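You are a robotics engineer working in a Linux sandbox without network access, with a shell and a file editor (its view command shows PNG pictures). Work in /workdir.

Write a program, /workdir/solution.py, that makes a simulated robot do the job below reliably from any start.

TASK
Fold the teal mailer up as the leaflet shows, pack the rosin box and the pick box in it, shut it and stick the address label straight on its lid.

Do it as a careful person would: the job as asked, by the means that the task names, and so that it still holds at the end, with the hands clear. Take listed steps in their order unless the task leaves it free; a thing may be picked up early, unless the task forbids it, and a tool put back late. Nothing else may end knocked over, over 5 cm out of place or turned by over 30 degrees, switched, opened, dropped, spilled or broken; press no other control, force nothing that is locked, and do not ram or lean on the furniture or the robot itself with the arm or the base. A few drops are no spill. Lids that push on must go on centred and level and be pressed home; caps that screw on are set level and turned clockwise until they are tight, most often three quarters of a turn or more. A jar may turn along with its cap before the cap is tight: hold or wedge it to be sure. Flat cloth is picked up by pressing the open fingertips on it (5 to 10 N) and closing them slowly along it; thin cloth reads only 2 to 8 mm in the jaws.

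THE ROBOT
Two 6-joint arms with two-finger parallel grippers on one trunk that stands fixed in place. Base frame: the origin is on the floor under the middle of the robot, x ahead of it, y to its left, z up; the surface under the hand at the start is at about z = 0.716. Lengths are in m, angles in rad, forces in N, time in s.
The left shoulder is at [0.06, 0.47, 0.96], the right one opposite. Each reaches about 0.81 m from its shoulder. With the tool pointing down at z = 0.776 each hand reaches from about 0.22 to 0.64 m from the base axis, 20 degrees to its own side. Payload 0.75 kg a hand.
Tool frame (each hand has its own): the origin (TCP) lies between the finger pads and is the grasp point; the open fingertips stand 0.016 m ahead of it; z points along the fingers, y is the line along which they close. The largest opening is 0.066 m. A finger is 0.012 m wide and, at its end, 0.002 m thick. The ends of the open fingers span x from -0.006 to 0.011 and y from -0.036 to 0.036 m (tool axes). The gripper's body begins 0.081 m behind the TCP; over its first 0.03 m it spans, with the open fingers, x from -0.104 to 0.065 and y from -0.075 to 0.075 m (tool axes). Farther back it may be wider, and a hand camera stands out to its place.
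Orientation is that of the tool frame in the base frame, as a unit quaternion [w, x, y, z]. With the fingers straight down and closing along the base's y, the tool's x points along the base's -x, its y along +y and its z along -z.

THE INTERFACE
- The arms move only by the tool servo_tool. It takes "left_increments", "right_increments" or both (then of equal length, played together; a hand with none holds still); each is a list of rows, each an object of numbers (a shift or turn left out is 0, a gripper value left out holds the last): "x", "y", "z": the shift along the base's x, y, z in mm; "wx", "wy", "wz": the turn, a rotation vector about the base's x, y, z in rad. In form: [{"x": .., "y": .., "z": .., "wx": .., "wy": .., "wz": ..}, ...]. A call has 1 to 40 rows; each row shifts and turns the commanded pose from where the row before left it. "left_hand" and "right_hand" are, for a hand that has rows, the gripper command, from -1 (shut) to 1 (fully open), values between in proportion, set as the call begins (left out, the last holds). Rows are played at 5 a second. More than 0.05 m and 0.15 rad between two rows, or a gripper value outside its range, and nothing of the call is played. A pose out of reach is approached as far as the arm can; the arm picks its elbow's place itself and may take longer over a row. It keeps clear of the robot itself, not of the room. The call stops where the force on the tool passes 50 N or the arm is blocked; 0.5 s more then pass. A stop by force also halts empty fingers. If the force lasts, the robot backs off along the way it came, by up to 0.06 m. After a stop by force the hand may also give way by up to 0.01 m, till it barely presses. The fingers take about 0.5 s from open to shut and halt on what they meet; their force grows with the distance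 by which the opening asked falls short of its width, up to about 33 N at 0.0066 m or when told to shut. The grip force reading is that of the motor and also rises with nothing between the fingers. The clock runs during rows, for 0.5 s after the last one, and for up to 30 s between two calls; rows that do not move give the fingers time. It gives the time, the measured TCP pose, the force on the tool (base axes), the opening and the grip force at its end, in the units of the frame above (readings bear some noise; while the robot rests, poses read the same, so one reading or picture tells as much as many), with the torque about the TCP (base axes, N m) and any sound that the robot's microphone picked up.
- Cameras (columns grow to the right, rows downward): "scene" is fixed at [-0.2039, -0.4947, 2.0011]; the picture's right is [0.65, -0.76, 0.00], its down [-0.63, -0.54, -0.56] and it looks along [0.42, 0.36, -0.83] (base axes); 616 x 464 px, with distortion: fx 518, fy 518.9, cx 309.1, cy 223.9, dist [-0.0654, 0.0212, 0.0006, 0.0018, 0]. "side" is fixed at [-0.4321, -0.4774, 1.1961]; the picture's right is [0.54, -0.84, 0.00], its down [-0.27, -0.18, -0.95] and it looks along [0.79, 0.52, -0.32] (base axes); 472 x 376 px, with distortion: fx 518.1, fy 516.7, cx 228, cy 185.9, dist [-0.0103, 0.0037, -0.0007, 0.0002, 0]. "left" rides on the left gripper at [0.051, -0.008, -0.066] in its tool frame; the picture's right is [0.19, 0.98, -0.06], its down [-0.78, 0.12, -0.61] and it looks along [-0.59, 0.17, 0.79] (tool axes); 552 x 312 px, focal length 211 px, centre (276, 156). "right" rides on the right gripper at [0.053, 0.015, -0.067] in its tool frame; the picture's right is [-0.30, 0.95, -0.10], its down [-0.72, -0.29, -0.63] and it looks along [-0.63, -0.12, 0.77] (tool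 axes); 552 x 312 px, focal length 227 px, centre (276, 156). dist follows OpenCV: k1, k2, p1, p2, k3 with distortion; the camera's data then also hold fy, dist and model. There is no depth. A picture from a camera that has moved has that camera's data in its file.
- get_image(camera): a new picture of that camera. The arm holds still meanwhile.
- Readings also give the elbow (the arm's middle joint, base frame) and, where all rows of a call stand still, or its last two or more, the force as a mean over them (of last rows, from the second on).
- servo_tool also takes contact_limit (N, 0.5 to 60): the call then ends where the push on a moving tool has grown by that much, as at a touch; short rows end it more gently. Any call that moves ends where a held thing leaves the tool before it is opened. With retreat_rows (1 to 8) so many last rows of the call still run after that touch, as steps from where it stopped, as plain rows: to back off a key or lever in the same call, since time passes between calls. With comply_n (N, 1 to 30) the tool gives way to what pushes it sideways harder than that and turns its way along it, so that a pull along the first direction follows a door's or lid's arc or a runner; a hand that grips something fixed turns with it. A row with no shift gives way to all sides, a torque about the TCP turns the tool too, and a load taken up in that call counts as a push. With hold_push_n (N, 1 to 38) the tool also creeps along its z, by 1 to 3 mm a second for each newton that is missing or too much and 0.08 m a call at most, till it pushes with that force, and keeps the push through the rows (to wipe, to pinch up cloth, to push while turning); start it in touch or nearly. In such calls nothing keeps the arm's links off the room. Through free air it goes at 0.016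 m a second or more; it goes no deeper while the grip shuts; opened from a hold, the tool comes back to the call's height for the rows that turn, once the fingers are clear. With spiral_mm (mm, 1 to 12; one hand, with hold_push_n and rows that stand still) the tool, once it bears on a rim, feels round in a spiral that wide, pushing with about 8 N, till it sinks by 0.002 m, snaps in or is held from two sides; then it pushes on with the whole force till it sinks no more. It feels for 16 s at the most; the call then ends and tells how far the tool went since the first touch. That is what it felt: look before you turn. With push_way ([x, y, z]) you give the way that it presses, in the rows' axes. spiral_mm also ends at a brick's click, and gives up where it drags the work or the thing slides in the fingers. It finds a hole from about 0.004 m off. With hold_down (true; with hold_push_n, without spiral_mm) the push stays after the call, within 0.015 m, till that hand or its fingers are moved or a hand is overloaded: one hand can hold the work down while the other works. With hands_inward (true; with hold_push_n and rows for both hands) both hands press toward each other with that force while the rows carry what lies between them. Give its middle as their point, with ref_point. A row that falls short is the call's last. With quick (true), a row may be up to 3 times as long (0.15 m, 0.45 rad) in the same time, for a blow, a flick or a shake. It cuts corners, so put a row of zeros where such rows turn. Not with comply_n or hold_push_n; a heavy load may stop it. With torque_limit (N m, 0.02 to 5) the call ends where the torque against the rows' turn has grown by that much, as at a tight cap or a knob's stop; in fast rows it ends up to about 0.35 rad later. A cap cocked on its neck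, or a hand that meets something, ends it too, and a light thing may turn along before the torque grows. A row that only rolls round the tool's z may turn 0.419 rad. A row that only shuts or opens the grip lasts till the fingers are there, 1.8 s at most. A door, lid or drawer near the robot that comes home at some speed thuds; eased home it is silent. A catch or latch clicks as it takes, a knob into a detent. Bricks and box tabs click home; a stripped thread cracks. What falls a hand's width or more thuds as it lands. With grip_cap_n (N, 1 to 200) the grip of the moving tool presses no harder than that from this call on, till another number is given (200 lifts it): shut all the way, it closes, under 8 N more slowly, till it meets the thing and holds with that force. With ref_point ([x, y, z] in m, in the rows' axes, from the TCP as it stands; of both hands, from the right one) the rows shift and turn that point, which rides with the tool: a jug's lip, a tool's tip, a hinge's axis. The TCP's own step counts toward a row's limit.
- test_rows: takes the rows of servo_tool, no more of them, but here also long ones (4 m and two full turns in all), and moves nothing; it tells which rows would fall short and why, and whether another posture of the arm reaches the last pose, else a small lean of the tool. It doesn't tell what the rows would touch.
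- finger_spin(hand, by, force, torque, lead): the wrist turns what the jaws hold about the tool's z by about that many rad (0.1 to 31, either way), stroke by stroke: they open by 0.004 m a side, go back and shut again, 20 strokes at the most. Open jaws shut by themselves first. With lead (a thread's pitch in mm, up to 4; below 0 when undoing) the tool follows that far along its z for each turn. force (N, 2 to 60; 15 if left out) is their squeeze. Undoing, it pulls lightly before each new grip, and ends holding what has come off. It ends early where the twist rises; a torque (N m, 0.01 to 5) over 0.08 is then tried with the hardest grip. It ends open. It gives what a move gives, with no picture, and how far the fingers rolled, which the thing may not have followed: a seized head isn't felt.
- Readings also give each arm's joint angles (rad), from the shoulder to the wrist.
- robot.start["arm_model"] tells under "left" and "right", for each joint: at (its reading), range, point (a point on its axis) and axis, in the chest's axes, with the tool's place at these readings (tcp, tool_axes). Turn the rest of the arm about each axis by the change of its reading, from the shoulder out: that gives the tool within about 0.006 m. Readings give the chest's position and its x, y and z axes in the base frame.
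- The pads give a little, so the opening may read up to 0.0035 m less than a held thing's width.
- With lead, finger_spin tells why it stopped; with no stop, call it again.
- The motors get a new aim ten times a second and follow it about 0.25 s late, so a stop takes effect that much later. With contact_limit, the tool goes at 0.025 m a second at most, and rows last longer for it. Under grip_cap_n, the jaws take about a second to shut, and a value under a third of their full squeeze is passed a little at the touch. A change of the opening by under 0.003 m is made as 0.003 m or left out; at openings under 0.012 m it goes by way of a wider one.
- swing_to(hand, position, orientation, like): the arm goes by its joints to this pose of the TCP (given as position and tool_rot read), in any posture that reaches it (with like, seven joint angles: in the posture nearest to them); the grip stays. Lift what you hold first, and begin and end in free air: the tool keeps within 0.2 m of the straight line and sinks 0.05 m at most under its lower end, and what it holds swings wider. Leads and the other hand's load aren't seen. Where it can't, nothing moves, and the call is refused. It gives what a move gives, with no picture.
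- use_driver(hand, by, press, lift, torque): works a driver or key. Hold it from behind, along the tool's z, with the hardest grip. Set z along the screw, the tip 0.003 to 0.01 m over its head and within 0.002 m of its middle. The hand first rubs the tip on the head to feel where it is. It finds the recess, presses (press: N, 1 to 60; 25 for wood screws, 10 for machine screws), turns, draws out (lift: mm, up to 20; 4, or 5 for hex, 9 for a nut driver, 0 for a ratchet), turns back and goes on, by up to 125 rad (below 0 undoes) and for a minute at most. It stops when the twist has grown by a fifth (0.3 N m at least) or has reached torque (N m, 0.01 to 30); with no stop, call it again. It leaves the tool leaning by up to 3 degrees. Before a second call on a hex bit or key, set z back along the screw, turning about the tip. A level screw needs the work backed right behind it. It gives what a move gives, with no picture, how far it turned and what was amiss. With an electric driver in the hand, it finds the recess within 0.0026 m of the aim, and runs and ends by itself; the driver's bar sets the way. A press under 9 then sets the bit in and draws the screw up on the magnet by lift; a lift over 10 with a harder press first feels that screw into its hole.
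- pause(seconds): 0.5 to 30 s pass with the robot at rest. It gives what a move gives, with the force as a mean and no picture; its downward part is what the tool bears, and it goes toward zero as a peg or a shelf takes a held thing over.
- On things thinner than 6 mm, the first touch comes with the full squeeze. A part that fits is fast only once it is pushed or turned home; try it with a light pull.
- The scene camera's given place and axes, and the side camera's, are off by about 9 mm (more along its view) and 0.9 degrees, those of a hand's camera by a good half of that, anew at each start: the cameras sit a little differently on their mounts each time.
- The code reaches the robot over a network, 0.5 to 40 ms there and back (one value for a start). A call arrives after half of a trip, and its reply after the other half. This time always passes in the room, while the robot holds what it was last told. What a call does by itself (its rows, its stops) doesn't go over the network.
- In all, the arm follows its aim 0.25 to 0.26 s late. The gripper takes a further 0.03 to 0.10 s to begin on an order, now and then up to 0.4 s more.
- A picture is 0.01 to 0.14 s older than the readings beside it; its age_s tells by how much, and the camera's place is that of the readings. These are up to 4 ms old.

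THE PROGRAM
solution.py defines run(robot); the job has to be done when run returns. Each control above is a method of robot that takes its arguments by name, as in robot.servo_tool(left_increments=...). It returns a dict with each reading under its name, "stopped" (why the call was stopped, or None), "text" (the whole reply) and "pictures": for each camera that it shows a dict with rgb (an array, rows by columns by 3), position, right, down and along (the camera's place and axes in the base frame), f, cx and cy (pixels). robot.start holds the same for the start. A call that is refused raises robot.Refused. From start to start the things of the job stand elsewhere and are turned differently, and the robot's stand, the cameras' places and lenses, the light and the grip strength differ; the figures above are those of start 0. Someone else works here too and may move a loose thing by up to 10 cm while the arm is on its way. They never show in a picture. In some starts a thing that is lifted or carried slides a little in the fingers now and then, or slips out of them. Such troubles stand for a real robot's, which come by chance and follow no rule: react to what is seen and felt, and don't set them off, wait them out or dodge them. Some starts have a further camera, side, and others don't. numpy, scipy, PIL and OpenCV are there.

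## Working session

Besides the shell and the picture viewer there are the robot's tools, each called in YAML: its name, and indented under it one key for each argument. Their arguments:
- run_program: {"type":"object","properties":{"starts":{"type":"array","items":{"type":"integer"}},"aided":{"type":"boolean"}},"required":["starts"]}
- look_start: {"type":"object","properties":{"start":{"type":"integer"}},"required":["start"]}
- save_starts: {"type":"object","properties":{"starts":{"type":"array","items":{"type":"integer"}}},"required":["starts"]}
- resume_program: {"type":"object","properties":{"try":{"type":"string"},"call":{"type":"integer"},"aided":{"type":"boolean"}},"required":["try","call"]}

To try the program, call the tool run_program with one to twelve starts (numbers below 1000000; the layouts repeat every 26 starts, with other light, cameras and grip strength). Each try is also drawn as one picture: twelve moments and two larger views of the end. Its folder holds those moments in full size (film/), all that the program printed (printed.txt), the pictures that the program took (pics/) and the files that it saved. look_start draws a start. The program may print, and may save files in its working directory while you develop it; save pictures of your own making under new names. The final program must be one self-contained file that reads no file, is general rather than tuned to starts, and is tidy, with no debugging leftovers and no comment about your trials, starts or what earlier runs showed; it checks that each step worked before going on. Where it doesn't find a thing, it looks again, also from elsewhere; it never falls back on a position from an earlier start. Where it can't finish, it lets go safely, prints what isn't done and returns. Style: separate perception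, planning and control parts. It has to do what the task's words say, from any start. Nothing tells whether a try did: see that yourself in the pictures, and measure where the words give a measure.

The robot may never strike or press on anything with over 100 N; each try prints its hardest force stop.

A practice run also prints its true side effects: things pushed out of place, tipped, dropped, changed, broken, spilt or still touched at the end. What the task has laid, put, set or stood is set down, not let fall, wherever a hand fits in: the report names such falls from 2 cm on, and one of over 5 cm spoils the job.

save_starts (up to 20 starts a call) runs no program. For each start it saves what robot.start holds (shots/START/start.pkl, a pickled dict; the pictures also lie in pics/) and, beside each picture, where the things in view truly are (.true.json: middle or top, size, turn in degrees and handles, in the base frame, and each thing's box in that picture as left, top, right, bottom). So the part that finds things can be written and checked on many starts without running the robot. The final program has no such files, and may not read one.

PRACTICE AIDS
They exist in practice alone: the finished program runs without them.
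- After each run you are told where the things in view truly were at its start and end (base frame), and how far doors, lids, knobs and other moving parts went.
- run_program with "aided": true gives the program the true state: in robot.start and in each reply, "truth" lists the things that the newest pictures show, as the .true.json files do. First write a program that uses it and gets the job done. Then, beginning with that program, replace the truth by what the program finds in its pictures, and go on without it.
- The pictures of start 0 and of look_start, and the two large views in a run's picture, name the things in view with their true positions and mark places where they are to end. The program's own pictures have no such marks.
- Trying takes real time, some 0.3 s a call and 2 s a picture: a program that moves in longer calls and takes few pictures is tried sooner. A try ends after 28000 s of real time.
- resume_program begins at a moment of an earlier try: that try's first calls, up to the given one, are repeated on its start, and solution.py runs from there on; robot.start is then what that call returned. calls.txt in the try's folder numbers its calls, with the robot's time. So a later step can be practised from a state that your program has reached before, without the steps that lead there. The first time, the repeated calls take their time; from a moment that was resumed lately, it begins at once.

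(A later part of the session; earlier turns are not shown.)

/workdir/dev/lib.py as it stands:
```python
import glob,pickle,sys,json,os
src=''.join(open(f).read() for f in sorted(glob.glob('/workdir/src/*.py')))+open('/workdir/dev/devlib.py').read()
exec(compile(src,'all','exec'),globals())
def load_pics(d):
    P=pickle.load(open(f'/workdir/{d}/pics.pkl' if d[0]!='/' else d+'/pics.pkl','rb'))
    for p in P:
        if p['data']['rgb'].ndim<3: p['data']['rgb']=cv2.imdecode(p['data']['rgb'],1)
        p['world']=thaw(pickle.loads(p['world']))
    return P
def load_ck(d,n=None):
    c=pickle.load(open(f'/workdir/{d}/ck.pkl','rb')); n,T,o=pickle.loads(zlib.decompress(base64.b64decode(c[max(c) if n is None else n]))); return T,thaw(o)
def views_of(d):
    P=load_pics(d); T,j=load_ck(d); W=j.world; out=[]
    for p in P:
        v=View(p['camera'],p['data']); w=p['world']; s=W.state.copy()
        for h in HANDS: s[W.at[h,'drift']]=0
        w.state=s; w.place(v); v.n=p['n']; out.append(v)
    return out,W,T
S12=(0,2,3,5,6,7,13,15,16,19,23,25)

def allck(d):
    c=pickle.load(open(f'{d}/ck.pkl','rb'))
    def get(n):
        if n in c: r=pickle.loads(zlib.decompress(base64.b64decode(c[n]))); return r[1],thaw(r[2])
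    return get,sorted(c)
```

```bash
cd /workdir && sed -n 520,624p src/f_skills.py; cat src/e_planning.py
```

```text
    def see_label(self, hand):
        """Where this hand's camera sees the label on the lid."""
        view = self.arms.look(hand)
        self.world.loosen_mailer(2 * MM, 0.015)
        self.world.see_mailer(view)
        seat = self.world.mailer * LABEL_SEAT
        self.check(self.bench.shows_label(view, seat), "the label is not on the lid")
        pose, _, plain = trace_rectangle([view], seat, LABEL, 0.08)
        return pose if plain > 0.3 else seat

    def lay_label(self, hand, grip):
        """Lay the label straight on the lid; the other hand watches, and tacks it down before it is let go."""
        self.take_label(hand, grip)
        grip, helper = grip.but(z=3.5, out=64), OTHER[hand]
        self.expect({"back": 90, "lid": 91, "tuck": 89, "left wing": 92, "right wing": 92}, 0.5)
        self.survey(helper)
        seat = frame = self.world.mailer * LABEL_SEAT
        self.at(seat).fly(helper, LABEL_WATCH, opening=66)
        self.at(frame).fly(hand, grip.moved(x=-5, y=7, z=70), grip.moved(x=-5, y=7, z=45))
        self.at(frame).go(hand, grip.moved(x=-2, y=3, z=25), grip.moved(z=10), grip, speed=0.03)
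        for _ in range(3):
            seen = self.see_label(helper)
            seat = self.world.mailer * LABEL_SEAT
            error = seen.twist_to(seat)
            if np.linalg.norm(error[:2]) < 3 * MM and abs(error[5]) < 1.5 * DEG:
                break
            frame = seat * seen.inverse() * frame
            self.at(frame).go(hand, grip.moved(z=8), grip, speed=0.03)
        tack, loose = Place(15, 7, 0, out=25), grip.but(aside=-3)
        self.at(seat).go(helper, tack.moved(z=12), opening=40, free=True)
        self.at(seat).go(helper, tack, tack.but(press=10), speed=0.03)
        self.at(frame).go(hand, loose, opening=6)
        self.at(frame).go(hand, loose.moved(x=25, y=-10), speed=0.02)
        self.at(frame).go(hand, loose.moved(x=80, y=-20, z=50))
        self.fly(hand, PARKED, opening=66)
        self.at(seat).go(helper, tack, tack.moved(z=20))
        self.fly(helper, PARKED, opening=66)

    def press_label(self, hand):
        """Dab all over the label with both fingertips, working away from where it already sticks."""
        self.at(self.world.mailer * LABEL_SEAT).fly(hand, LABEL_WATCH, opening=66)
        label = self.at(self.see_label(hand))
        dabs = [Place(x, y, 0, out=10) for line, x in enumerate(np.linspace(24, -24, 5))
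                for y in np.linspace(17, -17, 5) * (-1) ** line]
        label.go(hand, *[dab.but(z=z, press=0 if z else 7) for dab in dabs for z in (5, 4, 0, 0, 5, 5)], opening=42)
        label.go(hand, LABEL_WATCH, opening=66)
        askew = wrap(self.see_label(hand).yaw - self.world.mailer.yaw)
        self.fly(hand, PARKED)
        self.check(abs(askew) < 5 * DEG, "the label sits askew")


class Rehearsal(Handling):
    """Goes through a step without the robot, to learn how much room it takes."""

    def __init__(self, world):
        super().__init__(copy.deepcopy(world), None)
        self.tracks = {hand: [(PARKED.pose(hand), FULL_OPENING)] for hand in HANDS}

    def sweep(self, step, hand):
        card = card_points(self.world.creases)
        self.perform(step, hand)
        self.expect(step.creases)
        return Sweep(self.tracks, card)

    def go(self, hand, *places, opening=None, **_):
        track, to_mailer = self.tracks[hand], self.world.mailer.inverse()
        track += [(to_mailer * pose, track[-1][1] if opening is None else opening * MM) for pose in self.poses(hand, places)]

    fly = settle = go

    def point(self, hand, place):
        return [place.values[axis] for axis in "xyz"]

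    def grip(self, hand, opening, **_):
        return 60

    def force(self, hand):
        return HOLD_FORCE

    def clicks(self):
        return 0

    def take_box(self, hand, name):
        self.carried[hand] = None, 60

    def see_label(self, hand):
        return self.world.mailer * LABEL_SEAT

    def skip(self, *_):
        pass

    wait = survey = check = see_packed = find_label = take_label = skip


def rehearse(world, steps):
    """For each of the steps in turn, its sweep for each hand that may do it."""
    sweeps = []
    for step in steps:
        tries = {hand: Rehearsal(world) for hand in step.hands}
        sweeps.append({hand: tries[hand].sweep(step, hand) for hand in step.hands})
        world = tries[step.hands[0]].world
    return sweeps


# ======================================================================================
# Planning
# ======================================================================================

SIDE = {"left": -1, "right": 1}
OTHER = {"left": "right", "right": "left"}


class Place:
    """A fingertip pose in the mailer's frame, written for the right hand (mm, degrees).

    The left hand takes the mirror image. Upright, the fingers close along y, with the camera
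    outward; twist turns the camera toward the front; then the hand leans outward by out and
    toward the front by fore, and swings round toward the front by swing. The point lies aside of the fingers' middle along their closing
    line: +33 is the far finger's tip when fully open. There the hand presses down, inward and
    toward the front with so many newtons.
    """

    def __init__(self, x, y, z, out=0.0, fore=0.0, twist=0.0, aside=0.0, swing=0.0, press=0.0, inward=0.0, forward=0.0):
        self.values = dict(x=x, y=y, z=z, out=out, fore=fore, twist=twist, aside=aside, swing=swing,
                           press=press, inward=inward, forward=forward)

    def but(self, **changes):
        return Place(**{**self.values, **changes})

    def moved(self, **changes):
        return self.but(**{key: self.values[key] + change for key, change in changes.items()})

    def pose(self, hand):
        x, y, z, out, fore, twist, aside, swing, *_ = self.values.values()
        turn = rotation(-EZ * swing * DEG) @ rotation(EX * fore * DEG) @ rotation(EY * out * DEG) @ rotation(-EZ * twist * DEG)
        mirror = np.array([SIDE[hand], 1, 1])
        camera, fingers = mirror * turn[:, 0], -mirror * turn[:, 2]
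        return Pose(mirror * ([x, y, z] - aside * turn[:, 1]) * MM, np.c_[camera, cross(fingers, camera), fingers])

    def wrench(self, hand):
        """Force, and torque about the middle of the fingertips."""
        force = -np.array([SIDE[hand] * self.values["inward"], self.values["forward"], self.values["press"]])
        return np.array([force, cross(self.but(aside=0).pose(hand).p - self.pose(hand).p, force)])


def polar(radius, degrees):
    return radius * np.array([np.cos(degrees * DEG), np.sin(degrees * DEG)])


class Sweep:
    """The room that hands and card take up during some work, in the frame of the thing worked on."""

    def __init__(self, tracks, card=(), cell=12 * MM):
        """tracks: for each hand, its fingertip poses with the opening at each; card: further points."""
        self.tools, points = {}, [np.reshape(card, (-1, 3))]
        for hand, track in tracks.items():
            self.tools[hand] = [pose * TIP.inverse() for pose, _ in track]
            for (before, _), (pose, opening) in zip(track[:1] + track, track):
                twist, hull = pose.twist_to(before), hand_hull(opening)
                steps = int(np.linalg.norm(twist[:3]) / 0.02 + np.linalg.norm(twist[3:]) / 0.2) + 1
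                points += [pose.nudged(twist * step / steps)(hull) for step in range(steps)]
        points = np.vstack(points)
        points = points[points[:, 2].argsort()]
        self.points = points[np.unique(np.round(points[:, :2] / cell), axis=0, return_index=True)[1]]

    @staticmethod
    def of(hand, places, opening):
        return Sweep({hand: [(place.pose(hand), opening * MM) for place in places]}, cell=4 * MM)


class Obstacle:
    """An upright block on the table; its front may lean back."""

    def __init__(self, pose, size, slant=0.0):
        self.to_own, self.size, self.slant = pose.inverse(), size, slant

    def distance(self, points):
        x, y, z = np.moveaxis(self.to_own(points), -1, 0)
        width, depth, height = self.size
        front = z * np.sin(self.slant) - (y + depth / 2) * np.cos(self.slant)
        gaps = np.array([np.abs(x) - width / 2, np.maximum(y - depth / 2, front), z - height])
        return np.linalg.norm(np.maximum(gaps, 0), axis=0) + np.minimum(gaps.max(axis=0), 0)


class Room:
    """Judges where work can be done."""

    def __init__(self, world, things):
        self.world = world
        shapes = {"stand": (STAND, STAND_SLANT), "feeder": (FEEDER,), **{name: (size,) for name, size in BOXES.items()}}
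        self.obstacles = {name: Obstacle(pose, *shapes[name]) for name, pose in things.items() if name in shapes}
        self.obstacles["robot's deck"] = Obstacle(Pose(), DECK)
        for hand, arm in world.arms.items():
            self.obstacles[f"{hand} arm's foot"] = Obstacle(Pose(arm.points[0] * EY), (2 * 0.156, 0.19, 0.905))
        if "feeder" in things:
            self.obstacles["label"] = Obstacle(things["feeder"] * LABEL_ON_FEEDER, (*LABEL, 0))
        if "wall" in things:
            self.obstacles["wall"] = Obstacle(things["wall"] * Pose(EY / 2), (3, 1, 1))

    def margins(self, sweep, frames, without=()):
        """With the sweep in each of the frames: the room to spare to each obstacle and to each arm's limits."""
        origins, turns = np.array([frame.p for frame in frames])[:, None], np.array([frame.R for frame in frames])
        points = origins + sweep.points @ turns.transpose(0, 2, 1)
        margins = {name: obstacle.distance(points).min(axis=1) for name, obstacle in self.obstacles.items() if name not in without}
        for hand, tools in sweep.tools.items():
            positions = origins + np.array([tool.p for tool in tools]) @ turns.transpose(0, 2, 1)
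            margins[hand] = 0.1 * self.world.arms[hand].ease(positions, turns[:, None] @ [tool.R for tool in tools]).min(axis=1)
        return margins

    def margin(self, sweep, frames, without=()):
        return np.min(list(self.margins(sweep, frames, without).values()), axis=0)


def way_between(start, goal):
    return [start.toward(goal, share) for share in np.linspace(0, 1, 7)]


def plan_stations(room, sweeps):
    """Where the mailer should lie for each of the coming steps (None: where it is), and which hand does it.

    sweeps: for each step, its sweep for each hand that may do it. Tight places are weighed against more sliding.
    """
    here = room.world.mailer
    stations = [here] + [Pose([x, y, here.p[2]]).turned(yaw * DEG) for x in np.arange(0.31, 0.42, 0.015)
                         for y in np.arange(-0.12, 0.125, 0.02) for yaw in range(-114, -65, 8)]
    spots = np.array([np.r_[station.p[:2], 0.25 * station.yaw] for station in stations])
    sliding = 1 + 5 * np.linalg.norm(spots - spots[:, None], axis=2) - np.eye(len(stations))
    awkward = 8 * np.sum((spots - [0.375, 0, -np.pi / 8]) ** 2, axis=1)
    cost, choices = 0, []
    for options in sweeps[::-1]:
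        margins = np.array([room.margin(sweep, stations, BOXES) for sweep in options.values()])
        total = sliding + cost + awkward + (np.maximum(16 * MM - margins.max(axis=0), 0) / (9 * MM)) ** 2
        cost = total.min(axis=1)
        choices.insert(0, (total.argmin(axis=1), np.array(list(options))[margins.argmax(axis=0)]))
    plan, at = [], 0
    for best_next, best_hand in choices:
        plan.append((None if best_next[at] == at else stations[best_next[at]], str(best_hand[best_next[at]])))
        at = best_next[at]
    return plan


def plan_slide(room, goal):
    """The stations by which the mailer slides to the goal clear of the other things."""
    here, card = room.world.mailer, Sweep({}, card_points(room.world.creases))
    if room.margin(card, way_between(here, goal)[1:], BOXES).min() > 8 * MM:
        return [goal]

    def worth(via):
        frames = way_between(here, via)[1:] + way_between(via, goal)
        return min(room.margin(card, frames, BOXES).min(), 12 * MM) - 0.03 * np.linalg.norm(via.p - (here.p + goal.p) / 2)

    shifts = np.linspace(-0.06, 0.06, 5)
    return [max((Pose((here.p + goal.p) / 2 + [x, y, 0], here.toward(goal, share).R)
                 for x in shifts for y in shifts for share in (0.5, 0.1, 0.9)), key=worth), goal]


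def roomiest(room, options, opening, frames):
    """Of the options (hand, places), the first with room enough in all the frames, else the least tight."""
    return max(options, key=lambda option: min(room.margin(Sweep.of(*option, opening), frames).min(), 10 * MM))


BOX_GRIP = Place(0, 0, 7, fore=10, twist=-90)
BOX_LIFT = 32


def plan_box_grip(room, name, pose, hands=HANDS):
    """The room to spare, the hand and the way round in which a box is best taken."""
    frames = [pose.turned(turn * DEG) for turn in ((0, 180, 90, 270) if BOXES[name][0] == BOXES[name][1] else (0, 180))]
    options = []
    for hand in hands:
        margins = room.margin(Sweep.of(hand, [BOX_GRIP, BOX_GRIP.moved(z=120)], BOXES[name][0] / MM + 18), frames, [name])
        options += [(min(margin, 20 * MM), hand, frame) for margin, frame in zip(margins, frames)]
    return max(options, key=lambda option: option[0])


def work_area(world, plan, sweeps):
    """Points low over the table that the mailer or a hand will pass."""
    here, card, points = world.mailer, Sweep({}, card_points(world.creases)).points, []
    for (station, hand), options in zip(plan, sweeps):
        if station:
            points += [frame(card) for frame in way_between(here, station)]
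        here = station or here
        points.append(here(options[hand].points))
    points = np.vstack(points)
    return cKDTree(points[points[:, 2] < world.table + 35 * MM, :2])


def plan_parking(room, bench, busy, name, hand, start):
    """The nearest spot of bare table outside the work area to which the hand can carry a box."""
    bare = (bench.bare > 0) | (np.linalg.norm(bench.chart.points - start.p, axis=2) < 0.06)
    spots = bench.chart.points[::4, ::4][cv2.blur(bare.astype(np.float32), (25, 25))[::4, ::4] > 0.97]
    spots = spots[(busy.query(spots[:, :2])[0] > 0.085) & (np.linalg.norm(spots - start.p, axis=1) < 0.45)]
    frames = [Pose(spot, start.R).turned(turn * DEG) for spot in spots for turn in (0, -40, 40, -80, 80)]
    if not frames:
        return None
    margins = room.margin(Sweep.of(hand, [BOX_GRIP, BOX_GRIP.moved(z=120)], 66), frames, [name])
    margins = np.minimum(margins, room.margin(Sweep({}, rectangle(BOXES[name], 0.015)), frames, [name]))
    costs = [np.linalg.norm(start.twist_to(frame) * [1, 1, 1, 0, 0, 0.1]) for frame in frames] - 30 * np.minimum(margins, 20 * MM)

    def carrying_room(frame):
        track = [(each * BOX_GRIP.moved(z=BOX_LIFT).pose(hand), FULL_OPENING) for each in way_between(start, frame)[1:]]
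        return min(room.margin(Sweep({hand: track}), [Pose()], BOXES)[0], 8 * MM)

    return max((frames[index] for index in costs.argsort()[:40]), key=carrying_room)


LABEL_GRIPS = [Place(18, -36, 0, out=out, twist=90, swing=swing) for out, swing in ((70, 18), (62, 9), (48, 3), (42, 18))]


def label_approach(grip):
    x, y = polar(28, -grip.values["swing"])
    return grip.moved(x=1.6 * x, y=1.6 * y, z=45), grip.moved(x=x, y=y, z=3), grip


def plan_label_grip(room, feeder, enough=20 * MM):
    """Whether a hand gets at the label past the robot's deck; that hand, and its flattest grip that does."""
    options = [(hand, grip) for grip in LABEL_GRIPS for hand in sorted(HANDS, key=lambda hand: SIDE[hand] * feeder.p[1])]
    margins = [room.margin(Sweep.of(hand, label_approach(grip), 20), [feeder * LABEL_ON_FEEDER], ("feeder", "label", *BOXES))[0]
               for hand, grip in options]
    return max(margins) > 0.8 * enough, *options[np.minimum(margins, enough).argmax()]
```

```bash
cd /workdir && cat src/d_control.py; cat dev/sum.sh dev/l.sh dev/b.sh; CUT=220 dev/l.sh 075_start45 50 130
```

```text
# ======================================================================================
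# Control
# ======================================================================================

class Trouble(Exception):
    """A step cannot be done or did not work."""


def row(twist):
    return dict(zip(("x", "y", "z", "wx", "wy", "wz"), np.r_[twist[:3] / MM, twist[3:]].tolist()))


class Servo:
    """Learns how far one soft arm rests from its command, so that commands can lead by that much.

    Its unknowns: the error of the command as booked here (6), and each joint's friction (6) and sag (6).
    """

    STIFFNESS = np.array([100, 265, 227, 78, 37, 10.0])

    def __init__(self, arm, q):
        self.arm = arm
        self.state = np.r_[np.zeros(6), 3, 19, 10, 5, 5, 6, 0, 3.7, 1.5, 16, 3, 0] * 1e-3
        self.cov = np.diag(np.square(np.r_[np.zeros(6), 2, 6, 4, 2, 2, 2, 0.1, 0.7, 1.5, 8, 8, 20] * 1e-3))
        self.way = np.zeros(6)
        self.rebook(q)

    def rebook(self, q):
        """Guess the robot's own command anew, after it has set it by itself."""
        self.command = self.arm.forward(q + self.lead(q, 0))
        self.state[:6] = 0
        self.cov[:6] = 0
        self.cov[:, :6] = 0
        self.cov[:6, :6] = np.diag([0.012] * 3 + [0.04] * 3) ** 2

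    @staticmethod
    def loaded(weight):
        """The friction of the two big joints grows with the weight that they bear."""
        return np.r_[1, 0.4 + 0.6 * abs(weight[1]) / 7, 0.6 + 0.4 * abs(weight[2]) / 3, 1, 1, 1]

    def lead(self, q, way):
        weight = self.arm.gravity(q)
        return self.state[6:12] * self.loaded(weight) * way - self.state[12:] * weight

    def bearable(self, q, push):
        """The share of a push that, with the joints' friction on top, stays under the robot's force stop."""
        friction = np.linalg.pinv(self.arm.jacobian(q).T, 1e-2) @ (self.STIFFNESS * (self.lead(q, self.way) - self.lead(q, 0)))
        return next((share for share in (1, 0.9, 0.8, 0.7) if np.linalg.norm((share * push + friction)[:3]) < 43), 0.6)

    def learn(self, q, settled):
        """Update from where the arm came to rest in free air; settled marks joints that kept one way."""
        aim = self.arm.inverse(self.command, q)
        if aim is None:
            return
        weight = self.arm.gravity(q)
        to_joints = np.linalg.pinv(self.arm.jacobian(aim), 1e-3)
        slopes = np.c_[-to_joints[:, :3], -to_joints[:, 3:] @ self.command.R,
                       np.diag(self.way * self.loaded(weight)), -np.diag(weight)]
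        noise = np.where(settled, [0.002, 0.003, 0.004, 0.005, 0.005, 0.005], self.state[6:12] + 0.005)
        surprise = aim - q - slopes @ self.state
        self.cov += np.diag(np.square(np.r_[[0.1] * 3, [0.2] * 3, [0.15] * 6, 0, 0.03, 0.08, 0.5, 0.5, 1] * 1e-3))
        expected = slopes @ self.cov @ slopes.T
        noise = noise ** 2 * np.maximum(1, surprise ** 2 / (np.diag(expected) + noise ** 2) / 3)
        gain = self.cov @ slopes.T @ np.linalg.inv(expected + np.diag(noise))
        self.state += gain @ surprise
        self.cov -= gain @ slopes @ self.cov
        self.command = self.command.nudged(np.r_[self.state[:3], self.command.R @ self.state[3:6]])
        self.state[:6] = 0


class Arms:
    """Moves the fingertips along paths given in the world's frame."""

    def __init__(self, robot, world):
        self.robot, self.world = robot, world
        self.reading = robot.start
        self.servos = {hand: Servo(world.arms[hand], world.joints[hand]) for hand in HANDS}
        self.push = {hand: np.zeros(6) for hand in HANDS}
        self.heard = ""

    def look(self, camera):
        view = View(camera, self.robot.get_image(camera=camera)["pictures"][camera])
        self.world.place(view)
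        return view

    def _call(self, **arguments):
        self.reading = self.robot.servo_tool(**arguments)
        self.world.follow(self.reading)
        self.heard += self.reading["text"]
        return not self.reading["stopped"] and "out of reach" not in self.reading["text"]

    def force(self, hand):
        return np.linalg.norm(self.reading[hand + "_contact_force"])

    def _take_over(self, moving, overloaded):
        """After a stop both commands are the measured poses: book that, and restore an idle hand's."""
        wanted = {hand: servo.command for hand, servo in self.servos.items()}
        for hand in HANDS if self.reading["stopped"] else moving:
            self.servos[hand].rebook(self.world.joints[hand])
        for hand, servo in self.servos.items():
            if hand not in moving and self.reading["stopped"]:
                owed = servo.command.twist_to(wanted[hand]) * (0.7 if hand == overloaded else 1)
                servo.command = servo.command.nudged(owed)
                if not self._call(**{hand + "_increments": [row(owed / 4)] * 4}):
                    self._take_over(HANDS, None)

    def joint_path(self, hand, tips, seed=None):
        """True joint angles for each fingertip pose, or None if one is out of reach."""
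        arm, to_base, from_tip = self.world.arms[hand], self.world.base(hand).inverse(), TIP.inverse()
        path = [self.world.true_joints(hand) if seed is None else seed]
        for tip in tips:
            path.append(arm.inverse(to_base * tip * from_tip, path[-1]))
            if path[-1] is None:
                return None
        return np.array(path) if arm.slack(np.array(path[1:])) > -0.02 else None

    def swing(self, hand, goal):
        """Poses along the straight line to the goal, turned as the joints would turn them."""
        arm, base, start = self.world.arms[hand], self.world.base(hand), self.world.tip(hand)
        first = self.world.true_joints(hand)
        last = arm.posture(base.inverse() * goal * TIP.inverse(), first)
        if last is None:
            raise Trouble(f"the {hand} hand cannot reach where it has to go")
        return [Pose(start.p + share * (goal.p - start.p), base.R @ arm.forward(first + share * (last - first)).R)
                for share in (0.25, 0.5, 0.75, 1)]

    def _rows(self, hand, tips, pushes):
        """Rows that lead the soft joints so that the fingertips follow the poses and give the pushes."""
        world, servo, arm = self.world, self.servos[hand], self.world.arms[hand]
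        path = self.joint_path(hand, tips)
        if path is None:
            raise Trouble(f"the {hand} hand cannot reach where it has to go")
        rows, travel = [], world.travel[hand]
        for before, true, push in zip(path, path[1:], pushes):
            to_joints = (arm.jacobian(true, (arm.forward(true) * TIP).p) / servo.STIFFNESS).T
            load, more_load = to_joints @ push, to_joints @ (push - self.push[hand])
            servo.way = np.clip(servo.way + (true - before + more_load) / 0.0015, -1, 1)
            travel = np.clip(travel + (true - before) / 0.0015, -1, 1)
            q = true - world.joint_error(hand, true, travel)
            aim = q + servo.lead(q, servo.way) + load * servo.bearable(q, push)
            command = arm.forward(np.clip(aim, *(arm.limits + [0.01, -0.01]).T))
            step = servo.command.twist_to(command)
            step /= max(1, np.linalg.norm(step[:3]) / 0.049, np.linalg.norm(step[3:]) / 0.148)
            servo.command, self.push[hand] = servo.command.nudged(step), push
            rows.append(row(step))
        last = np.diff(path[-6:], axis=0)
        return rows, np.all(last * servo.way > -1e-4, axis=0) & (np.abs(last.sum(axis=0)) > 0.006)

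    def move(self, paths, speed=0.12, push=None, grip=None, free=False, carrying=False, **options):
        """Take each hand through its list of fingertip poses, the lists in step with each other.

        push: the force and torque that a hand is to exert (one for the path, or one for each pose);
        grip: its opening; free: nothing is touched, so the servo may learn from the move;
        carrying: it matters if something slips from the fingers.
        """
        paths = {hand: [path] if isinstance(path, Pose) else list(path) for hand, path in paths.items()}
        count = max(map(len, paths.values()))
        corners, forces = {}, {}
        for hand, path in paths.items():
            corners[hand] = [self.world.tip(hand)] + path + path[-1:] * (count - len(path))
            wanted = np.broadcast_to((push or {}).get(hand, np.zeros(6)), (count, 6))
            forces[hand] = np.vstack([self.push[hand], wanted])
        tips, pushes = {hand: [] for hand in paths}, {hand: [] for hand in paths}
        for i in range(count):
            twists = {hand: corners[hand][i].twist_to(corners[hand][i + 1]) for hand in paths}
            steps = int(max(max(np.linalg.norm(t[:3]) / (0.2 * speed), np.linalg.norm(t[3:]) / 0.11)
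                            for t in twists.values())) + 1
            shares = list(np.arange(1, steps + 1) / steps)
            if i == count - 1:
                shares[-1:] = [1 - 0.4 / steps, 1 - 0.1 / steps, 1]
            for hand in paths:
                tips[hand] += [corners[hand][i].nudged(twists[hand] * s) for s in shares]
                pushes[hand] += [forces[hand][i] * (1 - s) + forces[hand][i + 1] * s for s in shares]
        options.update({hand + "_hand": float(np.clip(2 * width / FULL_OPENING - 1, -1, 1))
                        for hand, width in (grip or {}).items()})
        done, total = 0, len(next(iter(tips.values())))
        if any(self.joint_path(hand, tips[hand]) is None for hand in paths):
            raise Trouble("a hand cannot reach where it has to go")
        while done < total:
            plans = {hand: self._rows(hand, tips[hand][done:done + 40], pushes[hand][done:done + 40]) for hand in paths}
            if self._call(**{hand + "_increments": rows for hand, (rows, _) in plans.items()}, **options):
                done += 40
                continue
            stop = re.search(r"stopped in row (\d+) \((\w+) hand\)", self.reading["text"])
            harmless = stop and (stop[2] not in paths or "held thing left" in self.reading["text"] and not carrying)
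            self._take_over(paths, stop and stop[2])
            if not harmless:
                raise Trouble("a move was cut short")
            done, free = done + int(stop[1]), False
        if free:
            for hand, (_, settled) in plans.items():
                self.servos[hand].learn(self.world.joints[hand], settled)

    def reach(self, paths, within=1.5 * MM, **options):
        """A move through free air, corrected until the fingertips are where they should be."""
        self.move(paths, free=True, **options)
        goals = {hand: path[-1] for hand, path in paths.items()}
        for _ in range(3):
            off = {hand: [goal] for hand, goal in goals.items()
                   if np.linalg.norm(goal.p - self.world.tip(hand).p) > within}
            if off:
                self.move(off, speed=0.06, free=True)

    def grip(self, hand, width, **options):
        self._call(**{hand + "_increments": [{"x": 0.0}] * 3,
                      hand + "_hand": float(np.clip(2 * width / FULL_OPENING - 1, -1, 1))}, **options)
        return self.world.opening[hand]


#!/bin/bash
# sum.sh [run number] : troubles and end state of each try of a batch
cd /workdir; R=${1:-$(ls runs | tail -1 | cut -c1-3)}
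for d in runs/${R}_*; do echo "== $d $(grep -c '^# [0-9]* \(drag\|carry\)' $d/log.txt) slides; last $(grep '^#' $d/log.txt | tail -1)"; grep -E "TROUBLE|WRONG|EXC|passed its limit|blocked|out of reach" $d/log.txt | grep -v "swing tour\|inspect recover" | sed 's/|.*stopped in/ stopped in/; s/(the readings.*//' | cut -c1-140 | head -${HEAD:-8}; done
#!/bin/bash
# l.sh dir first last : log lines of these calls
D=$1; [ -d "$D" ] || D=/workdir/runs/$1
awk -v a=$2 -v b=$3 '{ if ($1 ~ /^[0-9]+$/) n=$1; else if ($1=="#") n=$2; if (n>=a && n<=b) print }' $D/log.txt | grep -v "pause \[''\]\|pause \[\]" | sed 's/(the readings are from.*//' | cut -c1-${CUT:-170}
#!/bin/bash
# b.sh "python statements using j" [run dir, call] : build solution.py for the robot
cd /workdir; (cat src/*.py dev/devlib.py dev/common.py; echo "def main(robot):"; echo "    j=begin(robot); $1") > solution.py
if [ -n "$3" ]; then python3 -c "
import pickle;c=pickle.load(open('$2/ck.pkl','rb'))
assert $3 in c,sorted(c)
print('\nSTATE=%r'%c[$3])" >> solution.py; elif [ -n "$2" ]; then echo "STATE='$(tail -1 $2)'" >> solution.py; fi; python3 -m py_compile solution.py
51 R 605,-20,210 |
53 R 404,-28,259 |
  note stand 1.30 746,496/-102
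  note wall 1.96 790,-84/-102
  note feeder 0.75 271,-236/-120 err 0,3,0/5
  note pick box 0.35 466,268/170 err -11,-31,-11/-1
  note rosin box 0.53 374,288/100 err -4,-16,-11/-3
  plan L385,80/-98 R L L R370,100/-82 L R415,20/-82 L L R R L400,60/-82 L R R L R
# 55 take_box left pick box
56 L -153,174,125 |
  note pick box 0.54 479,285/174 err 2,-14,-11/2
58 L -168,185,49 e1,-3,-2 |
  note pick box 0.56 479,285/173 err 2,-14,-11/2
60 L -168,187,34 |
  note pick box 0.56 479,285/174 err 2,-14,-11/2
62 L -168,188,29 |
63 L -166,192,20 e3,5,15 F-4,-10,23 | P482,297,732/-99
64 L -163,195,20 e6,8,15 F-3,-7,19 w0.0 | P516,291,732/-99
TROUBLE 64 the fingers missed the pick box < take_box clear_boxes
# 64 recover
65 R 403,-28,344 | P517,291,732/-99
66 R 403,-28,259 |
67 L -178,196,104 w22.0 | P507,293,732/-99
68 L -196,9,261 w65.5 |
  see 1137/1437 err -6,0/0.7
# 72 look_around
73 L -92,43,211 |
75 L -243,53,210 |
77 L -394,42,209 |
79 L -194,8,260 |
80 R 306,18,210 |
82 R 456,8,208 |
84 R 604,-23,209 |
86 R 404,-29,260 |
  note feeder 0.81 271,-232/-120 err 0,7,0/5
  note pick box 0.37 494,272/160 err -13,-21,-11/-11
  note rosin box 0.51 370,296/100 err -8,-8,-11/-3
89 L -224,-73,151 |
90 R 225,-72,151 |
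  plan L385,80/-98 R L L R370,100/-82 L R415,20/-82 L L R R L415,60/-82 L R R L R
# 90 take_box left pick box
91 L -154,202,126 |
  note pick box 0.48 489,283/172 err -18,-10,-11/1
93 L -165,197,51 |
  note pick box 0.49 489,283/172 err -18,-10,-11/1
95 L -166,197,34 |
  note pick box 0.57 489,284/173 err -18,-9,-11/2
97 L -167,196,28 |
98 L -164,205,19 e3,7,13 F-3,-5,15 w65.0 | P516,291,732/-99
99 L -163,207,19 e4,9,13 w55.7 | P514,290,732/-99
TROUBLE 99 the fingers missed the pick box < take_box clear_boxes
# 99 recover
100 R 240,-85,232 |
101 R 402,-30,259 |
102 L -176,207,106 e0,1,3 w65.8 | P519,289,732/-99
103 L -195,9,260 |
  see 1137/1438 err -6,1/0.7
# 107 look_around
108 L -92,42,210 |
110 L -242,52,209 |
112 L -393,43,209 |
114 L -195,9,259 |
115 R 306,16,210 |
117 R 456,8,209 |
119 R 604,-23,209 |
121 R 403,-29,259 |
  note feeder 0.81 271,-232/-120 err 0,7,0/5
  note pick box 0.38 510,268/160 err -9,-21,-11/-11
  note rosin box 0.51 370,300/100 err -8,-4,-11/-3
124 L -224,-73,150 |
125 R 225,-72,151 |
  plan L385,80/-98 R L L R370,100/-82 L R415,20/-82 L L R R L415,60/-82 L R R L R
# 125 take_box left pick box
126 L -150,217,126 |
  note pick box 0.15 520,267/170 err 1,-22,-11/-1
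TROUBLE 127 the pick box is not where it was < take_box clear_boxes
# 127 recover
128 R 239,-85,233 |
129 R 402,-29,259 |
130 L -163,223,212 e-1,1,2 |
```

```bash
cd /workdir && grep -n "class Bench" src/c_perception.py && sed -n '/^class Chart/,$p' src/c_perception.py; cat dev/pics.py; ls runs/075_start45/pics | head -60 | tr '\n' ' '
```

```text
481:class Bench:
class Chart:
    """A grid of cells in the x-y plane of a pose, onto which pictures are laid."""

    def __init__(self, pose, reach, cell):
        self.cell = cell
        self.xs, self.ys = (np.arange(-round(r / cell), round(r / cell) + 1) * cell for r in reach)
        self.points = pose(np.stack(np.meshgrid(self.xs, self.ys, 0), axis=-1)[:, :, 0])

    @staticmethod
    def level(height):
        return Chart(Pose([0.45, 0, height]), (0.5, 0.76), 4 * MM)

    def lay(self, view, image):
        return view.sample(image.astype(np.float32), view.project(self.points)) * view.shows(self.points)

    def match(self, layers, yaws):
        """The best score and pose of a pattern; each layer pairs evidence with weighted outlines."""
        half = int(max(np.abs(outline).max() for _, parts in layers for outline, _ in parts) * 1.42 / self.cell)
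        best = (-np.inf, None)
        for yaw in yaws:
            scores = 1
            for evidence, parts in layers:
                shape = np.zeros((2 * half + 1,) * 2, np.float32)
                for outline, weight in parts:
                    corners = (outline @ rotation(EZ * yaw).T)[:, :2] / self.cell + half
                    cv2.fillConvexPoly(shape, np.round(corners * 16).astype(np.int32), weight, shift=4)
                fits = cv2.filter2D(evidence.astype(np.float32), -1, shape / shape[shape > 0].sum(), borderType=cv2.BORDER_CONSTANT)
                scores *= np.maximum(fits, 0) ** (1 / len(layers))
            _, score, _, (column, line) = cv2.minMaxLoc(scores)
            if score > best[0]:
                best = score, Pose(self.points[line, column], rotation(EZ * yaw))
        return best


def locate_blank(world, views):
    """A score and the rough pose of the flat blank: its shape matched to the teal seen on the table."""
    chart = Chart.level(world.table + CARD)
    evidence = sum(chart.lay(view, view.teal_votes) for view in views)
    return chart.match([(evidence, [(panel.outline, 1) for panel in PANELS.values()])], np.arange(-180, 180, 3) * DEG)


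def fit_rectangle(views, guess, size, play, reach, turns):
    """The level rectangle near the guess whose sides show best in the pictures.

    Its size may differ by the share play. Gives its pose, its size and how plain its weakest side is.
    """
    best = (-np.inf,)
    for turn in turns:
        frame = guess.turned(turn)
        chart = Chart(frame, np.array(size[:2]) / 2 + reach, 1 * MM)
        edges = np.zeros((2, *chart.points.shape[:2]))
        for view in views:
            colours = np.array([chart.lay(view, channel) for channel in np.moveaxis(np.sqrt(view.rgb), 2, 0)])
            steps = np.linalg.norm(np.gradient(colours, axis=(2, 1)), axis=1) * view.shows(chart.points, 8)
            edges = edges + np.clip(steps - steps[::-1], 0, 1) ** 0.5 / len(views)
        found = []
        for axis, (places, others) in enumerate(((chart.xs, chart.ys), (chart.ys, chart.xs))):
            profile = np.compress(np.abs(others) < 0.45 * size[1 - axis], edges[axis], axis).mean(axis=axis)
            pairs = np.sqrt(profile * profile[:, None]) * (np.abs((places - places[:, None]) / size[axis] - 1) <= play)
            pairs *= np.exp(-((places + places[:, None]) / 0.045) ** 2)
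            sides = list(np.unravel_index(pairs.argmax(), pairs.shape))
            found.append((pairs.max(), places[sides].mean(), np.ptp(places[sides]), profile[sides].min()))
        scores, middle, sides, plain = np.array(found).T
        if scores.sum() > best[0]:
            best = scores.sum(), frame * Pose([*middle, 0]), sides, plain.min()
    return best[1:]


def trace_rectangle(views, guess, size, play):
    """fit_rectangle from coarse to fine."""
    guess, sides, _ = fit_rectangle(views, guess, size, play, 16 * MM, np.arange(-21, 22, 3) * DEG)
    return fit_rectangle(views, guess, sides, 0.06, 4 * MM, np.arange(-3, 3.1, 0.5) * DEG)


class Bench:
    """What lies on the table besides the mailer, told by how it differs from the table's colour."""

    def __init__(self, world, views):
        """The views show the flat blank; the table's colour in each camera is taken from around it."""
        self.world = world
        self.things = {}    # poses of the middles of their footprints
        self.chart, self.bare = Chart.level(world.table), None
        ring = world.mailer(EDGES[1] + 20 * MM * EDGES[3])
        samples = {}
        for view in views:
            column, line = view.project(ring[view.shows(ring)]).astype(int).T
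            samples.setdefault(view.camera, []).extend(view.chroma[line, column][view.teal_votes[line, column] < 0])
        self.wood = {camera: np.median(found, axis=0) for camera, found in samples.items() if len(found) > 20}

    def tint(self, view):
        """Each pixel's colour along the table's (1 = the same) and across it."""
        wood = self.wood[view.camera]
        return view.chroma @ wood / (wood @ wood), view.chroma @ [wood[1], -wood[0]] / (wood @ wood)

    def share(self, views, height, test):
        """For each cell at this height above the table: the share of the pictures in which it passes the test."""
        chart = Chart.level(self.world.table + height)
        passed, seen = 0, 0.5
        for view in views:
            if view.camera in self.wood:
                passes = test(view)
                passed, seen = passed + chart.lay(view, passes), seen + chart.lay(view, passes | (view.brightness > 75))
        return passed / seen

    def is_bare(self, view):
        along, across = self.tint(view)
        return (np.abs(along - 1.15) < 0.55) & (np.abs(across) < 0.25) & (view.brightness > 60) | (view.teal_votes > 0)

    def is_white(self, view):
        return (self.tint(view)[0] < 0.6) & (view.rgb.min(axis=2) > 120) & (view.tealness < 0.08)

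    def is_red(self, view):
        redder, yellower = np.moveaxis(view.chroma - self.wood[view.camera], 2, 0)
        return (redder > 0.25) & (redder > yellower + 0.3) & (view.brightness > 50)

    def is_yellow(self, view):
        redder, yellower = np.moveaxis(view.chroma - self.wood[view.camera], 2, 0)
        return (yellower - 1.5 * redder > 0.25) & (yellower > -0.1) & (view.brightness > 70) & (view.tealness < 0)

    def map_table(self, views):
        self.bare = np.clip(4 * (self.share(views, 0, self.is_bare) - 0.4), -1, 1)

    def note(self, name, found, least):
        score, pose = found
        if score > least:
            self.things[name] = pose
        return score > least

    def find_stand(self):
        rim = rectangle(STAND, 0.03) * [1, 0.7, 1] - [0, 0.3 * (STAND[1] / 2 + 0.03), 0]
        return self.note("stand", self.chart.match([(-self.bare, [(rim, -3), (rectangle(STAND), 1)])],
                                                   np.arange(-130, -49, 2) * DEG), 0.7)

    def find_wall(self):
        bare = np.where(self.chart.points[..., 0] < 0.55, 1, self.bare)
        if "stand" in self.things:
            bare[np.all(np.abs(self.things["stand"].inverse()(self.chart.points)) < np.array(STAND) / 2 + 0.02, axis=2)] = 1
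        strip = rectangle((0.7, 0.08))
        return self.note("wall", self.chart.match([(-bare, [(strip + 0.04 * EY, 1), (strip - 0.04 * EY, -1)])],
                                                  np.arange(-120, -59, 3) * DEG), 1.3)

    def find_feeder(self, views):
        white = self.share(views, FEEDER[2], self.is_white)
        return self.note("feeder", self.chart.match(
            [(-self.bare, [(rectangle(FEEDER, 0.025), -1), (rectangle(FEEDER), 1)]),
             (white, [(rectangle(FEEDER, 0.04), -0.15), (LABEL_ON_FEEDER(rectangle(LABEL)), 1)])],
            np.arange(-180, 180, 4) * DEG), 0.5)

    def match_box(self, name, views):
        """A box shows coloured ends with a white band between them, and table or card around it."""
        size = BOXES[name]
        top, band = rectangle(size), rectangle(size) * [1, 0.38, 1]
        ring, rim = rectangle(size, 0.03), (rectangle(size, 0.006), 0)
        colour, white, bare = (self.share(views, size[2], test)
                               for test in (self.is_red if name == "rosin box" else self.is_yellow, self.is_white, self.is_bare))
        return self.chart.match([(colour, [(ring, -0.2), rim, (top, 1), (band, 0)]), (white, [(ring, -0.2), rim, (band, 1)]),
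                                 (bare, [(ring, 1), rim])], np.arange(0, 180, 10) * DEG)

    def find_box(self, name, views):
        groups = [views] + [[view] for view in views if view.camera in HANDS]
        return self.note(name, max((self.match_box(name, group) for group in groups), key=lambda found: found[0]), 0.25)

    def follow_box(self, name, views):
        """Notice if views that were not aimed at a box plainly show that it has been shifted."""
        score, pose = self.match_box(name, views)
        if name in self.things and 25 * MM < np.linalg.norm(pose.p - self.things[name].p) < 120 * MM:
            self.note(name, (score, pose), 0.35)

    def trace_box(self, name, view):
        """Sharpen a box's pose from a close view. Returns whether it is there."""
        lift = BOXES[name][2] * EZ
        top, _, plain = trace_rectangle([view], self.things[name].shifted(lift), BOXES[name], 0.13)
        return self.note(name, (plain, top.shifted(-lift)), 0.3)

    def packed(self, name):
        """Whether the box lies between the mailer's walls, clear of where the lid's flaps go."""
        if name not in self.things or self.world.creases["front"] < 45 * DEG:
            return False
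        corners = (self.world.mailer.inverse() * self.things[name])(rectangle(BOXES[name]))
        return bool(np.all(np.abs(corners[:, :2]) < [78 * MM, 52 * MM]))

    def shows_label(self, view, pose):
        return Chart(pose, np.array(LABEL) / 2, 2 * MM).lay(view, self.is_white(view)).mean() > 0.15

    def trace_label(self, views):
        """Sharpen the feeder's pose, height included, from close views of the label on it."""
        guess = self.things["feeder"] * LABEL_ON_FEEDER
        chart = Chart(Pose(guess.p), (0.16, 0.16), 2 * MM)
        white = np.mean([chart.lay(view, self.is_white(view)) for view in views], axis=0)
        score, found = chart.match([(white, [(rectangle(LABEL, 0.015), -0.7), (rectangle(LABEL), 1)])],
                                   guess.yaw + np.arange(-45, 46, 3) * DEG)
        if not self.note("feeder", (score, found * LABEL_ON_FEEDER.inverse()), 0.4):
            found = guess
        fits = [trace_rectangle([view], found, LABEL, 0.08) for view in views]
        weight = 0.05 * np.outer(EZ, EZ)
        pull = weight @ guess.p
        for view, (pose, _, _) in zip(views, fits):
            sight = unit(pose.p - view.pose.p)
            across = np.eye(3) - np.outer(sight, sight)
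            weight, pull = weight + across, pull + across @ pose.p
        label = Pose(np.linalg.solve(weight, pull), fits[0][0].toward(fits[-1][0], 0.5).R)
        return self.note("feeder", (min(plain for _, _, plain in fits), label * LABEL_ON_FEEDER.inverse()), 0.55)


# pics.py dir cols scale over n1 n2 ... : the program's pictures with these call numbers
exec(open('/workdir/dev/lib.py').read())
d=sys.argv[1]; d=d if os.path.isdir(d) else 'runs/'+d; cols=int(sys.argv[2]); sc=float(sys.argv[3]); ns=[]
for a in sys.argv[5:]:
    a=a.split('-'); ns+=range(int(a[0]),int(a[-1])+1)
P=load_pics(d); get,cks=allck(d); out=[]
for p in P:
    if p['n'] not in ns: continue
    if sys.argv[4]=='1': im=cv2.resize(overlay(get(min(c for c in cks if c>=p['n']))[1].world,View(p['camera'],p['data'])),None,fx=.5*sc,fy=.5*sc,interpolation=cv2.INTER_AREA)
    else:
        im=p['data']['rgb'][:,:,::-1]; im=cv2.resize(im[::-1,::-1] if p['camera'] in HANDS else im,None,fx=sc,fy=sc,interpolation=cv2.INTER_AREA if sc<1 else cv2.INTER_CUBIC)
    H,W=int(312*sc),int(552*sc); t=np.zeros((H,W,3),'u1'); y=max(0,(im.shape[0]-H)//2); x=max(0,(im.shape[1]-W)//2); c=im[y:y+H,x:x+W]; t[:c.shape[0],:c.shape[1]]=c
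    cv2.putText(t,f"{p['n']} {p['camera']}",(3,14),0,.5,(0,0,255),1); out.append(t)
while len(out)%cols: out.append(out[0]*0)
cv2.imwrite('v/a.png',np.vstack([np.hstack(out[i:i+cols]) for i in range(0,len(out),cols)]))
000_left.json 000_left.png 000_right.json 000_right.png 000_scene.json 000_scene.png 000_side.json 000_side.png 002_scene.json 002_scene.png 003_side.json 003_side.png 004_left.json 004_left.png 005_right.json 005_right.png 008_left.json 008_left.png 010_left.json 010_left.png 013_left.json 013_left.png 015_left.json 015_left.png 018_left.json 018_left.png 020_left.json 020_left.png 023_left.json 023_left.png 025_left.json 025_left.png 028_left.json 028_left.png 032_right.json 032_right.png 034_right.json 034_right.png 037_right.json 037_right.png 039_right.json 039_right.png 042_right.json 042_right.png 044_right.json 044_right.png 047_right.json 047_right.png 051_left.json 051_left.png 053_left.json 053_left.png 055_left.json 055_left.png 059_right.json 059_right.png 061_right.json 061_right.png 064_right.json 064_right.png 
```

```bash
cd /workdir && python3 dev/pics.py 075_start45 3 1 0 44-48 57-61 92-96 127
```

```text
(no output)
```

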